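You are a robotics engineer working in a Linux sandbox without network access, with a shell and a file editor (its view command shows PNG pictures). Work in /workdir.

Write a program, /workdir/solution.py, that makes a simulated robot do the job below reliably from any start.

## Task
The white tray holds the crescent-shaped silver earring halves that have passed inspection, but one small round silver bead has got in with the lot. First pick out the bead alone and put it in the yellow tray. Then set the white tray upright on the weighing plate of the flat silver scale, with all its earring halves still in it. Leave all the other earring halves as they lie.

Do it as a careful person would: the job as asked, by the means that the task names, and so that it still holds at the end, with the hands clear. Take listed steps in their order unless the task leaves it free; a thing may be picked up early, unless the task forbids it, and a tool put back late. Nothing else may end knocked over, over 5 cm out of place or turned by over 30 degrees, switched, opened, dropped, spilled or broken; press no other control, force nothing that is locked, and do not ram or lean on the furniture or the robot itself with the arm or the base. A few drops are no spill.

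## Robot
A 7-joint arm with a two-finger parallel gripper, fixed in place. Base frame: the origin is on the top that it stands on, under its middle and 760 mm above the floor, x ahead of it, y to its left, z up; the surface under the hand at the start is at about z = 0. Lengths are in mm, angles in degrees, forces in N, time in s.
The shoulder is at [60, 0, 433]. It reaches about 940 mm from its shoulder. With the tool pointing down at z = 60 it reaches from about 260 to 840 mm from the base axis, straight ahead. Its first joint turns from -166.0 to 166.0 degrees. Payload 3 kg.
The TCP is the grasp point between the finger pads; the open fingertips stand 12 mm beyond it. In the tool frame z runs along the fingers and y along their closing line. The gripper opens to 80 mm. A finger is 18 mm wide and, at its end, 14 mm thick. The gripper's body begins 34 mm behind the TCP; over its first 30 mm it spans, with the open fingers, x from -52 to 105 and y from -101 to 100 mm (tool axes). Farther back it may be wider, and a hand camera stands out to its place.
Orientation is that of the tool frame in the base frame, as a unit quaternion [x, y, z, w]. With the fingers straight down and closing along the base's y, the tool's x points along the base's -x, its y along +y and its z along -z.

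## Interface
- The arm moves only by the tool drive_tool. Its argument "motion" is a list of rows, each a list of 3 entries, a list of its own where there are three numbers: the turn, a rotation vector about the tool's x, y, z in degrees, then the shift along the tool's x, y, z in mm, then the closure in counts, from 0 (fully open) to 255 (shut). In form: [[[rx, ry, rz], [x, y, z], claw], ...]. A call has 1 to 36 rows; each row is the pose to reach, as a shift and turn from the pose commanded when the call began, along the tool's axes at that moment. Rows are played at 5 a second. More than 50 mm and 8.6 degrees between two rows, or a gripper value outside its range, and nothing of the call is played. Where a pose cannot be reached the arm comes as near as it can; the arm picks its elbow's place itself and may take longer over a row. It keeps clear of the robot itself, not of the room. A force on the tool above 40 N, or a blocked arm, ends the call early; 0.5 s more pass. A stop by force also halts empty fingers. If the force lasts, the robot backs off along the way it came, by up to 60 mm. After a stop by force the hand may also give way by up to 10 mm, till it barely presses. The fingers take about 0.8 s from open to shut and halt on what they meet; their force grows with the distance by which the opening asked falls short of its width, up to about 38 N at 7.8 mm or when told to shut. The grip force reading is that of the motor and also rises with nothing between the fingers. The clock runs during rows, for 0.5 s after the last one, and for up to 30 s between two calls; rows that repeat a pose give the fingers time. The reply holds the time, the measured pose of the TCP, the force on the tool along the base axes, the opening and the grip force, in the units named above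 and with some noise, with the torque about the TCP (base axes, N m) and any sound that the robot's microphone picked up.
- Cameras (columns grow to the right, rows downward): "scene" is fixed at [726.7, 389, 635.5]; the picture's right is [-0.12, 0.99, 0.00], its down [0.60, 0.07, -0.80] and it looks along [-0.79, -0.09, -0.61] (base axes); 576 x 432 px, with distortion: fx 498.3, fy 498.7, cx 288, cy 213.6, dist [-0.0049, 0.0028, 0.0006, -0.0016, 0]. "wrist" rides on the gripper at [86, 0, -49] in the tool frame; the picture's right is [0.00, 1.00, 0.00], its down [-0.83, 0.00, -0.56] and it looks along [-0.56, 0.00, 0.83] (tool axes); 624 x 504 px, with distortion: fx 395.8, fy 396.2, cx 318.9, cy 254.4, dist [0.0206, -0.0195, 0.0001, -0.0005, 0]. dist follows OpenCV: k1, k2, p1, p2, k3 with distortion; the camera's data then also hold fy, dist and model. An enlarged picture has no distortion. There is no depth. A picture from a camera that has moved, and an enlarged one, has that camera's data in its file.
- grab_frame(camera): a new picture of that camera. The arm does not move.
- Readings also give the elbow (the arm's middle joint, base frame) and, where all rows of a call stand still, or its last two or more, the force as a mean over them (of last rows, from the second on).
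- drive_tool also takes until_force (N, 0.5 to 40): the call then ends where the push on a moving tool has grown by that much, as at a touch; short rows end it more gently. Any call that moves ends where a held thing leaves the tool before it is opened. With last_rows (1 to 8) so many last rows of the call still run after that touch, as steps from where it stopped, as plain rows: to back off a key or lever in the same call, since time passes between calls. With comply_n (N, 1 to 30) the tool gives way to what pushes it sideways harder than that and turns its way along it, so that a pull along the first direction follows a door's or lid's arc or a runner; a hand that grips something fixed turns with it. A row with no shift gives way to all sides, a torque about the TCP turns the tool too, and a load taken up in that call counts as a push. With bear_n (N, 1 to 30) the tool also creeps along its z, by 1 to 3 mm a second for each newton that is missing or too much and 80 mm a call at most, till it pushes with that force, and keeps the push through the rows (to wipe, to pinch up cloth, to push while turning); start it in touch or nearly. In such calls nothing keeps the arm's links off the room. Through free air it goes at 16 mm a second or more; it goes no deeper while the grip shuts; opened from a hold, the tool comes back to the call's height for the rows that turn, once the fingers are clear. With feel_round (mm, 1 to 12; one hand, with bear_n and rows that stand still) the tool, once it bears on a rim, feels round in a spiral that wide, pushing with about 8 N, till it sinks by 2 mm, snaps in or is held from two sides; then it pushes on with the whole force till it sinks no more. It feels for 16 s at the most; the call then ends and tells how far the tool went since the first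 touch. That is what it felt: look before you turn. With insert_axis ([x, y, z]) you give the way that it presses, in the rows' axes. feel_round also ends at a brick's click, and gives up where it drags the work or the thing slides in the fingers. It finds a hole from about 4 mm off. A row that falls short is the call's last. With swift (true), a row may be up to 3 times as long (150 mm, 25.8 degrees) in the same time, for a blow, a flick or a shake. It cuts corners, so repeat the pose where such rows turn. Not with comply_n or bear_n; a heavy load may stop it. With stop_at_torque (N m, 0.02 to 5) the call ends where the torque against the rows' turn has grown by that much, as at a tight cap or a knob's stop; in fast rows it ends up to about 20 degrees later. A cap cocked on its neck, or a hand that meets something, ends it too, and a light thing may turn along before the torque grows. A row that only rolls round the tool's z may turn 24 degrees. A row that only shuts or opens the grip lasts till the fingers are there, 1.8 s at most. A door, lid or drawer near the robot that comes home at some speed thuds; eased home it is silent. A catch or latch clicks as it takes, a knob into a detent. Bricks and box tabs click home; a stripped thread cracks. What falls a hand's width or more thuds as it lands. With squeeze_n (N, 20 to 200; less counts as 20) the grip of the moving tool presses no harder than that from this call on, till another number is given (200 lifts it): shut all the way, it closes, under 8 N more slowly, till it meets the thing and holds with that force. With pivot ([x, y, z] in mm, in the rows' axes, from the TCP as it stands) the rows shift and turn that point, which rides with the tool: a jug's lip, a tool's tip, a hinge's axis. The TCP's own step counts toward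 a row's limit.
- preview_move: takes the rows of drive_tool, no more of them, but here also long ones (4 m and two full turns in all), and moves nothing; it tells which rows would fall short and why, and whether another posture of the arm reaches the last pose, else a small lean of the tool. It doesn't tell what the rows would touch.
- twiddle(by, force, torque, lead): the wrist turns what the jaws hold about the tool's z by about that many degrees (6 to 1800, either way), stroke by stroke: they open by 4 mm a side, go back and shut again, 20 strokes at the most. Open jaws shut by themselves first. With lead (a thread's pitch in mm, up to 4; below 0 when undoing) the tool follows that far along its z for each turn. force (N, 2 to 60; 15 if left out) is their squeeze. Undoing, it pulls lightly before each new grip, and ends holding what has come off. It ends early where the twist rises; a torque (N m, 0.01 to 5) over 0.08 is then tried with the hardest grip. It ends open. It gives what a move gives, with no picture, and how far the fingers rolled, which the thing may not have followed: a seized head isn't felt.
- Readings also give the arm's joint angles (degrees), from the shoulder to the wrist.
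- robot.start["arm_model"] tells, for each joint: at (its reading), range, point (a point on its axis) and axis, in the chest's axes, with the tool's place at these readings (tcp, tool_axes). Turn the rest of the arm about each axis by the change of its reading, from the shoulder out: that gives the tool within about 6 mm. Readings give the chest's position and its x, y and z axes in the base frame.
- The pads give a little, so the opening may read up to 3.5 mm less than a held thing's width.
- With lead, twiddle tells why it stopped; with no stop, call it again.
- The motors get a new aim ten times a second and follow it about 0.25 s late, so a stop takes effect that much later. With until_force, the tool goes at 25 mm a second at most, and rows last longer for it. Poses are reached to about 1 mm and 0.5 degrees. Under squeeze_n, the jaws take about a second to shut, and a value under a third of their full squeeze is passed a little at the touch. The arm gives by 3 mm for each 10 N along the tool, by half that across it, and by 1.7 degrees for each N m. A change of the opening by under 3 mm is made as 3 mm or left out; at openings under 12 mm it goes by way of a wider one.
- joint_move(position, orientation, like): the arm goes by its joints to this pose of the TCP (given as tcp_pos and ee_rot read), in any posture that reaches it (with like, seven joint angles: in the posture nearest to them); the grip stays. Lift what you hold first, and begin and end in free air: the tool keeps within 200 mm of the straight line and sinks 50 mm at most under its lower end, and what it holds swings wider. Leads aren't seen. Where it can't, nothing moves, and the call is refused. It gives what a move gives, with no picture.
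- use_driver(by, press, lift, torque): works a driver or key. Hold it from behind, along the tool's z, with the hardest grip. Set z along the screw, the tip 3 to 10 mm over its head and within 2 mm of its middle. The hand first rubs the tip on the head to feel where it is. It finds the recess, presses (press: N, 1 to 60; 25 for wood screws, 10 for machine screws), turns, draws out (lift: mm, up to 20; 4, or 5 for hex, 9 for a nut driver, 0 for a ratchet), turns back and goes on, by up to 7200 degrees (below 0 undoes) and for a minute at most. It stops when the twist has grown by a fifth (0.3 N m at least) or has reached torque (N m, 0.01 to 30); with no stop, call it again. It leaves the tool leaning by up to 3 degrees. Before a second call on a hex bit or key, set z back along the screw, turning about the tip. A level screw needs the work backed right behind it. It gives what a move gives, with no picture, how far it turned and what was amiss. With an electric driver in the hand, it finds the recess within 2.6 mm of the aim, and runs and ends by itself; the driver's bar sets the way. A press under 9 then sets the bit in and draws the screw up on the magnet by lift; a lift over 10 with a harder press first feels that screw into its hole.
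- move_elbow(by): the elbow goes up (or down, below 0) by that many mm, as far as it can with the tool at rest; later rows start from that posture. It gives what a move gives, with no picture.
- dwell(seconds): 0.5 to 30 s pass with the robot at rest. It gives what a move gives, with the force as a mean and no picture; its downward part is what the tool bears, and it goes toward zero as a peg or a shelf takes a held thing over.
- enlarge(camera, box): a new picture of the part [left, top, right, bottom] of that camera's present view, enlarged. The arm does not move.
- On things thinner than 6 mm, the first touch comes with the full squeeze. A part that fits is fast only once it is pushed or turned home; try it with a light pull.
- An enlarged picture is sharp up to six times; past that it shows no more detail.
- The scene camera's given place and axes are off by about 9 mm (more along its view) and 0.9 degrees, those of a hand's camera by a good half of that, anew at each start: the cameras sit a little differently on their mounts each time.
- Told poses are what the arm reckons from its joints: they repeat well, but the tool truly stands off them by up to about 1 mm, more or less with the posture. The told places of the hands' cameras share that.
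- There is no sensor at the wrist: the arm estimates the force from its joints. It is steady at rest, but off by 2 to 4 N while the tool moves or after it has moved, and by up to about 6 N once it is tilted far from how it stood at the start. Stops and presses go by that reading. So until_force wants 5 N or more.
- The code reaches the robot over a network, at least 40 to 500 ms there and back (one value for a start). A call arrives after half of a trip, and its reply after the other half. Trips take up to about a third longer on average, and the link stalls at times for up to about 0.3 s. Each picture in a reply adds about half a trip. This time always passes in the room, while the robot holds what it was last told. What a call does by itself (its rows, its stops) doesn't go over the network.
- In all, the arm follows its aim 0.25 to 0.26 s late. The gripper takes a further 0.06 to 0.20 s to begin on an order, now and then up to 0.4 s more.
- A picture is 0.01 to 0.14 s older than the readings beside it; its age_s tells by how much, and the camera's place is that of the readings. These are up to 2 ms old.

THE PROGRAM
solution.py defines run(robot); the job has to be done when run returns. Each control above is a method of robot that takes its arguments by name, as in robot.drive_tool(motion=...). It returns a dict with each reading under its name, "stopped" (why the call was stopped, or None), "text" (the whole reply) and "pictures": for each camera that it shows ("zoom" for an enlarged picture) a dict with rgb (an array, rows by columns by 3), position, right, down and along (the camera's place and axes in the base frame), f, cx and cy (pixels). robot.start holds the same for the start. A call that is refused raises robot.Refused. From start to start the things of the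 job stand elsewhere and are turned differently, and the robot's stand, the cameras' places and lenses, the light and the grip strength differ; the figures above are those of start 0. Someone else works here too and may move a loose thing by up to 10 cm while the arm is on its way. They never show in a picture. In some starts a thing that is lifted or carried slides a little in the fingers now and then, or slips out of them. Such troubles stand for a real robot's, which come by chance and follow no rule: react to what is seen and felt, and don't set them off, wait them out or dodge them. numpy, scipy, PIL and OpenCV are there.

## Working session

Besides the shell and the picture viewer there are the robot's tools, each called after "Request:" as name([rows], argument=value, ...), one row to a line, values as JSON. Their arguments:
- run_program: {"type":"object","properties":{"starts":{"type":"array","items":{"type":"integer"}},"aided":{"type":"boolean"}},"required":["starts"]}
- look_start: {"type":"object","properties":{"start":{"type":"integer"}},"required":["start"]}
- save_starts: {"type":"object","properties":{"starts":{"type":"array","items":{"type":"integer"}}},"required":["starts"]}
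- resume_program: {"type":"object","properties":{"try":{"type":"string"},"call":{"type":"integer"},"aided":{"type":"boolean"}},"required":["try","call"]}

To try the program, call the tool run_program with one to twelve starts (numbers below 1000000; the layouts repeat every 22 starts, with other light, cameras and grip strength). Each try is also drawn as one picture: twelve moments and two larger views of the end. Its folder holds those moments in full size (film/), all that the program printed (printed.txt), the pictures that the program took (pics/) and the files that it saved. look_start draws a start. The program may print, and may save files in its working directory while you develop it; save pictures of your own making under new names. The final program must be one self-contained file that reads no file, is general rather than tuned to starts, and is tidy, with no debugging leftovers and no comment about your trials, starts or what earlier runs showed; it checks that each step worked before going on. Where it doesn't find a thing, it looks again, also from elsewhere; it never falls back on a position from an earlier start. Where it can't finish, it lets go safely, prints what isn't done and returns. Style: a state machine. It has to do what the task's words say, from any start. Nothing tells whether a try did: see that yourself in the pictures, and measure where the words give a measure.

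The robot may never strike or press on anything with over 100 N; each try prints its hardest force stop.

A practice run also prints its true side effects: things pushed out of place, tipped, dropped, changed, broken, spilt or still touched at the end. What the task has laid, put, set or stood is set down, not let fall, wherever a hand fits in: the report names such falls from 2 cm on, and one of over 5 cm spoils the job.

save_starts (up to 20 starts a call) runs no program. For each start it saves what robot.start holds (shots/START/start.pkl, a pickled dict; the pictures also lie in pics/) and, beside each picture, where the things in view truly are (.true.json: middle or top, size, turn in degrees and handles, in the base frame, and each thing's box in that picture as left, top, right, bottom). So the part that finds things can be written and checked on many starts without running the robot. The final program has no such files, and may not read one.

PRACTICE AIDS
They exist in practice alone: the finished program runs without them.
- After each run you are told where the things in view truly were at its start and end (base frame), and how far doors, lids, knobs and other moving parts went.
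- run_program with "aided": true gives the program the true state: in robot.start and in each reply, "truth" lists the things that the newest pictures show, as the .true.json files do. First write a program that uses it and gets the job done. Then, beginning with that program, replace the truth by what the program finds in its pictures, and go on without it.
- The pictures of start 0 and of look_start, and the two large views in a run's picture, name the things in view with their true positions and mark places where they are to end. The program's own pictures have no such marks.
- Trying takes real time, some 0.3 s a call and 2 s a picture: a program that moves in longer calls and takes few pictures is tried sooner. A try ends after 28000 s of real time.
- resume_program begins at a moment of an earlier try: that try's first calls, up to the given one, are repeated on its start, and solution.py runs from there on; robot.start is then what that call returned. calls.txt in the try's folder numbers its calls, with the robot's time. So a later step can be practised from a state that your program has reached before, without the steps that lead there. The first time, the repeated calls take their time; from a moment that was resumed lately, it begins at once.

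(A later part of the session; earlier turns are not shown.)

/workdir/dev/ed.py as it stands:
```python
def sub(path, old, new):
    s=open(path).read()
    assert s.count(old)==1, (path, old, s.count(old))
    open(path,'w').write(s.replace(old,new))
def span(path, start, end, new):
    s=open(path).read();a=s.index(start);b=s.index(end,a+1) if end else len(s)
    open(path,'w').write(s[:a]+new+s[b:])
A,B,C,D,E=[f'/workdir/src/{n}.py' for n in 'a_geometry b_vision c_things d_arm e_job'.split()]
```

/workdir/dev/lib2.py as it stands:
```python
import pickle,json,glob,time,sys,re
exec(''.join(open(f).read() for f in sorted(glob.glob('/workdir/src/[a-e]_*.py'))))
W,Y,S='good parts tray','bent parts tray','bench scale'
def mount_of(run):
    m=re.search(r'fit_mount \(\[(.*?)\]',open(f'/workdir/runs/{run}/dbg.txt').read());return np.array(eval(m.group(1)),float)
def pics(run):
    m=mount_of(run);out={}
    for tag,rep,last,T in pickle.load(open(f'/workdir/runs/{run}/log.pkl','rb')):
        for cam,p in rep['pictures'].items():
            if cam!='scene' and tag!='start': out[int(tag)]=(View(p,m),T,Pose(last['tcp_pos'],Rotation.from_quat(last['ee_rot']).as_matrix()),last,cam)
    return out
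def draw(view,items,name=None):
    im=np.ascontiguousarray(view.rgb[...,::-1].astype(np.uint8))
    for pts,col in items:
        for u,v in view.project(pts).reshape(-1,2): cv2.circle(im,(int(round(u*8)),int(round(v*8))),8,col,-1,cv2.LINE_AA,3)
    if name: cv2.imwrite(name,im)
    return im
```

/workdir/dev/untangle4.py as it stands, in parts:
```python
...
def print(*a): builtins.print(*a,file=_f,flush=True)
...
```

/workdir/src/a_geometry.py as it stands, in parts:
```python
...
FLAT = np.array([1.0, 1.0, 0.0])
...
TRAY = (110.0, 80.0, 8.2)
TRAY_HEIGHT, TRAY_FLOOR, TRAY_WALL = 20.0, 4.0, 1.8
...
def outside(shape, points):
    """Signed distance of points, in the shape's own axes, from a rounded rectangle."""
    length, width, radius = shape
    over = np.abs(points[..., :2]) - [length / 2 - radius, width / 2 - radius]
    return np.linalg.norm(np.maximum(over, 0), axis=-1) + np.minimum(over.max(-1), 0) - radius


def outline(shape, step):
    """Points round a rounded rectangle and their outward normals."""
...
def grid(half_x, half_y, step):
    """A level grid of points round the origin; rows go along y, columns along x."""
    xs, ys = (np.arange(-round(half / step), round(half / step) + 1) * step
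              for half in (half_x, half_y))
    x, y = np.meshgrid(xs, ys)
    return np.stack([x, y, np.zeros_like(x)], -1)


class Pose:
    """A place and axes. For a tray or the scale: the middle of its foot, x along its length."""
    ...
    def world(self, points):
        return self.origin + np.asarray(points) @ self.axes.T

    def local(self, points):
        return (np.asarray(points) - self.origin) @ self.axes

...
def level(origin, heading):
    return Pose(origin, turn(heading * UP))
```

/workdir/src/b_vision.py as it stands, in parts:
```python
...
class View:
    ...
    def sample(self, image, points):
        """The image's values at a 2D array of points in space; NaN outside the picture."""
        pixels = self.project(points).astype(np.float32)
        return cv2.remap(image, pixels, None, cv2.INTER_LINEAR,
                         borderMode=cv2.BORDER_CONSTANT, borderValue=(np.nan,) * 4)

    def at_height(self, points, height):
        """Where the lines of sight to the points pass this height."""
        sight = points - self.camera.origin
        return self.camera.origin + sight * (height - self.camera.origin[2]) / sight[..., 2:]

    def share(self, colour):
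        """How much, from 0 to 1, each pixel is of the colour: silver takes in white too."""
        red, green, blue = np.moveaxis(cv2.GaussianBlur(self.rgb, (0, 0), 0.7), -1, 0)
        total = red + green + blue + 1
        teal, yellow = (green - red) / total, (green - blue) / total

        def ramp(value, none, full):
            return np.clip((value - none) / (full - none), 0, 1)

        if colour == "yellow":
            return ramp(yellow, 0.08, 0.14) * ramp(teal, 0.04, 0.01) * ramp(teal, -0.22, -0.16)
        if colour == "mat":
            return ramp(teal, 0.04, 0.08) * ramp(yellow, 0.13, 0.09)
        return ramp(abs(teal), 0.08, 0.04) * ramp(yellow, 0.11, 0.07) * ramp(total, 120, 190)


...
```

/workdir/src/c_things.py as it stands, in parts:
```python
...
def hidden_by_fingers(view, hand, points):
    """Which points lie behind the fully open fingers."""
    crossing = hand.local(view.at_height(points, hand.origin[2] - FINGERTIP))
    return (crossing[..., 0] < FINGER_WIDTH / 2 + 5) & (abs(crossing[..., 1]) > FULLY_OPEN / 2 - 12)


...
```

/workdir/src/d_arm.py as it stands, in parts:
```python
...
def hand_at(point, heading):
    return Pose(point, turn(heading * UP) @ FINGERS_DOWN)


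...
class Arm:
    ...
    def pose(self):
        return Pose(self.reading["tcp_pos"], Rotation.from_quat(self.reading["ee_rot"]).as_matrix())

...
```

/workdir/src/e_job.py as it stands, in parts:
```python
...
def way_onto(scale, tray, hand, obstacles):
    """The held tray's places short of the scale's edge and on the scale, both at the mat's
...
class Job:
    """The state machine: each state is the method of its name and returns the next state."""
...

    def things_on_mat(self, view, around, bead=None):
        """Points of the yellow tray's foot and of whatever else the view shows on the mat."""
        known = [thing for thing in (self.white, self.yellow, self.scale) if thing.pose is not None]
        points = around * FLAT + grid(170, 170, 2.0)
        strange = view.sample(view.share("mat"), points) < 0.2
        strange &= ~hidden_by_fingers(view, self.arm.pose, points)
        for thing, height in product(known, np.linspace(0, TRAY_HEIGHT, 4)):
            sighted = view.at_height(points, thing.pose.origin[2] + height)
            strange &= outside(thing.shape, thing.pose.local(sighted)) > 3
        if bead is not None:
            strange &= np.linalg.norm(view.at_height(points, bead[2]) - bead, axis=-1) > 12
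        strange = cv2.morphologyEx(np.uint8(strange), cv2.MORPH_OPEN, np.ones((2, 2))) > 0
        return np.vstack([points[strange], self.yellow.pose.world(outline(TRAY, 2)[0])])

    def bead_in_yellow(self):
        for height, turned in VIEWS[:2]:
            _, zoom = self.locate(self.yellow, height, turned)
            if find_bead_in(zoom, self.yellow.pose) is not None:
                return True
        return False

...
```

View /workdir/runs/033_start1/film.png

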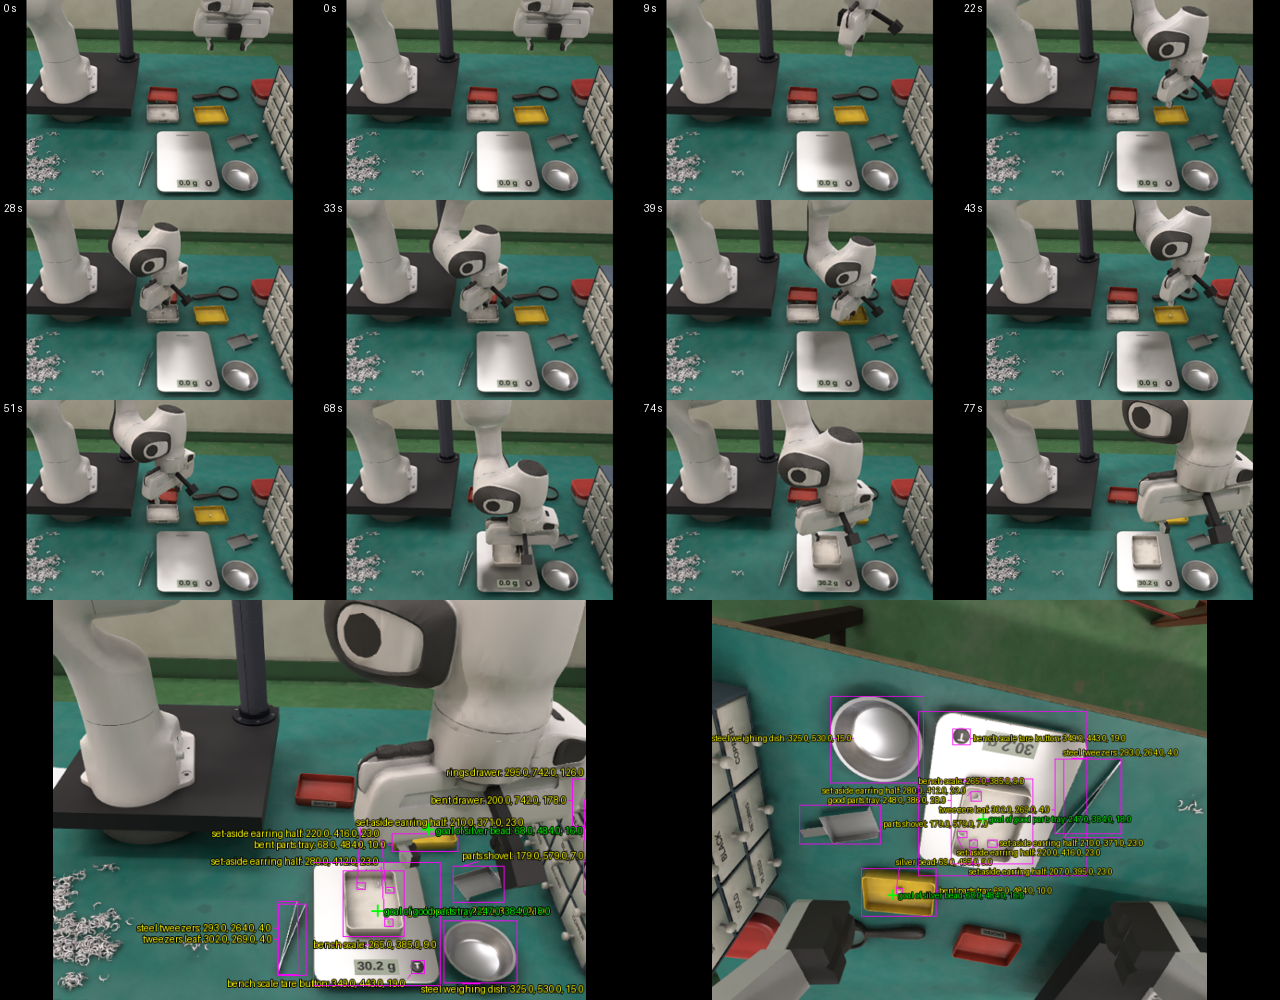

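```bash
cd /workdir && cat > dev/t_obst.py <<'E'
exec(open('/workdir/dev/lib2.py').read())
class R: start=None
ims=[]
for run in sys.argv[1:]:
    P=pics(run);txt=open(f'/workdir/runs/{run}/dbg.txt').read().split('things_on_mat')[0]
    k=int(re.findall(r'pic (\d+)',txt)[-2]);v,T,h,l,c=P[k]
    j=Job(R);j.arm.reading=l
    def last(name,n=-1):
        x=re.findall(name+r' \(?[\d. ]*P\(([-\d.]+),([-\d.]+),([-\d.]+) h([-\d.]+)',txt)[n];x=list(map(float,x));return level(x[:3],x[3])
    j.white.pose=last('settled');j.yellow.pose=last('settled',-2);j.scale.pose=last('face_display')
    o=j.things_on_mat(v,j.white.pose.origin);tray=j.white.pose
    hand=hand_at(tray.world([0,39.1*np.sign(tray.local(j.scale.pose.origin)[1])*-1,17.5]),tray.heading)
    s,on,free=way_onto(j.scale.pose,tray,hand,o)
    print(run,len(o),free,min(outside(TRAY,Pose(tray.origin+(on.origin-tray.origin)*t,tray.axes).local(o)).min() for t in np.linspace(0,1,30)).round(1))
    ims.append(draw(v,[(o,(255,0,255))]))
while len(ims)%3: ims.append(ims[0]*0)
cv2.imwrite('/tmp/a.png',np.vstack([np.hstack(ims[i:i+3]) for i in range(0,min(len(ims),3),3)]))
E
python3 dev/t_obst.py 033_start1 033_start88 031_start3 033_start4 032_start6 032_start10 032_start23 032_start177 031_start7 030_start5 030_start0
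```

```text
033_start1 2092 False -39.4
033_start88 2655 True 21.7
031_start3 2234 True 22.6
033_start4 3374 True 27.2
032_start6 2104 True 11.6
032_start10 2060 True 12.1
032_start23 2469 True 21.7
032_start177 2839 True 21.8
031_start7 2374 True 11.6
030_start5 3251 True 11.9
030_start0 2918 True 21.6
```

View /tmp/a.png

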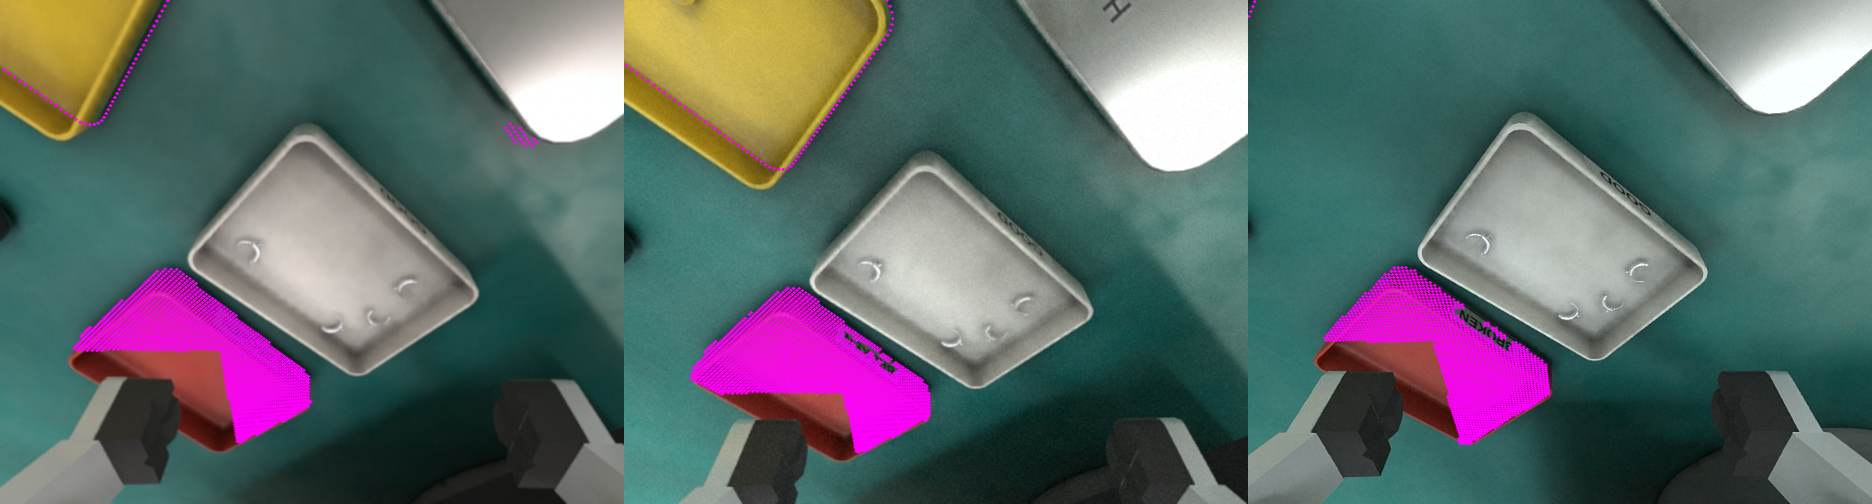

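```bash
cd /workdir && python3 - <<'E'
exec(open('/workdir/dev/ed.py').read())
span(E,'    def things_on_mat(','    def bead_in_yellow(','''    def things_on_mat(self, view, around, bead=None):
        """Points of the yellow tray's foot and of the outlines of whatever else lies on the mat."""
        known = [thing for thing in (self.white, self.yellow, self.scale) if thing.pose is not None]
        points = around * FLAT + grid(170, 170, 1.5)
        strange = (view.sample(view.share("mat"), points) < 0.3) & (view.contrast(points) > 0.25)
        strange &= ~hidden_by_fingers(view, self.arm.pose, points)
        for thing, height in product(known, np.linspace(0, TRAY_HEIGHT, 4)):
            sighted = view.at_height(points, thing.pose.origin[2] + height)
            strange &= outside(thing.shape, thing.pose.local(sighted)) > 5
        if bead is not None:
            strange &= np.linalg.norm(view.at_height(points, bead[2]) - bead, axis=-1) > 12
        return np.vstack([points[strange], self.yellow.pose.world(outline(TRAY, 2)[0])])

''')
sub(B,'''    def share(self, colour):''','''    def contrast(self, points):
        """The steepest change of any colour close round each of the points."""
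        smooth = np.log(cv2.GaussianBlur(self.rgb, (0, 0), 1.0) + 20)
        return self.sample(cv2.morphologyEx(smooth, cv2.MORPH_GRADIENT, np.ones((7, 7))).max(2), points)

    def share(self, colour):''')
E
python3 dev/t_obst.py 033_start1 030_start5 033_start4  033_start88 031_start3 032_start6 032_start10 032_start23 032_start177 031_start7 030_start0
```

```text
033_start1 1879 True 23.6
030_start5 1979 True 11.9
033_start4 3163 True 24.7
033_start88 2254 True 23.7
031_start3 1980 True 23.3
032_start6 1965 True 11.6
032_start10 1918 True 12.1
032_start23 2160 True 23.7
032_start177 2276 True 23.8
031_start7 2108 True 11.6
030_start0 1601 True 22.1
```

View /tmp/a.png

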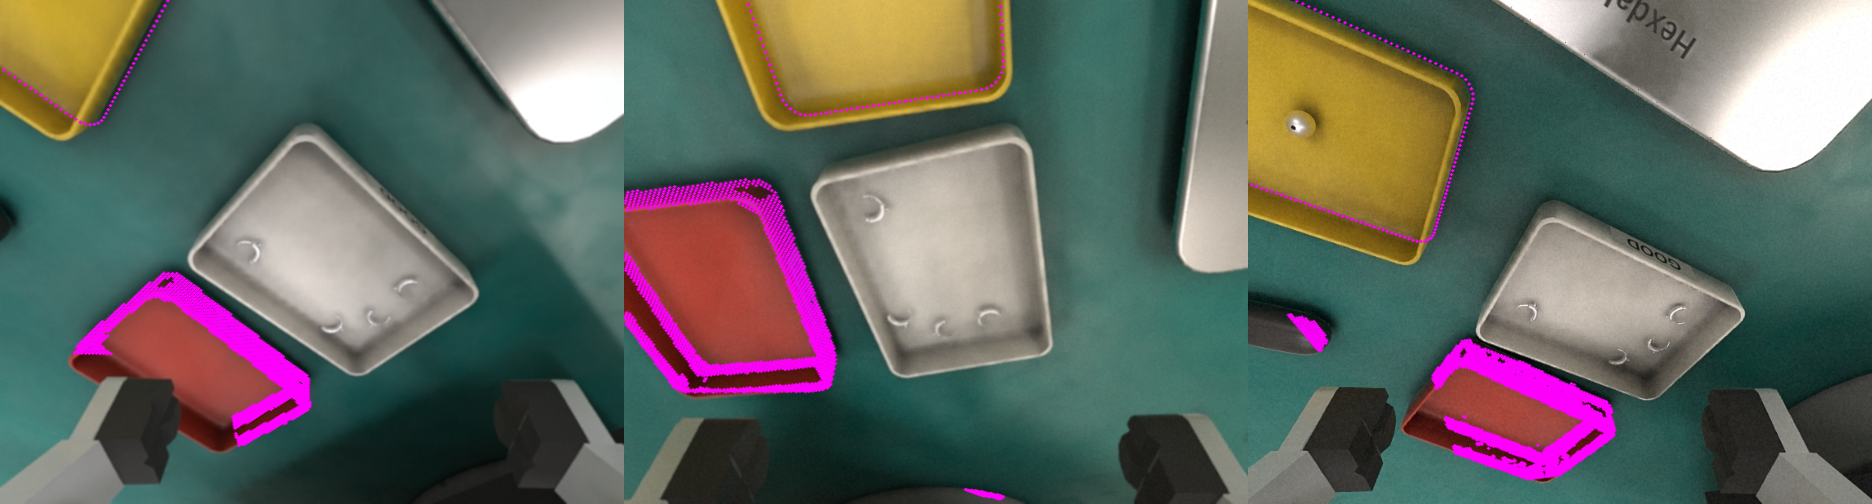

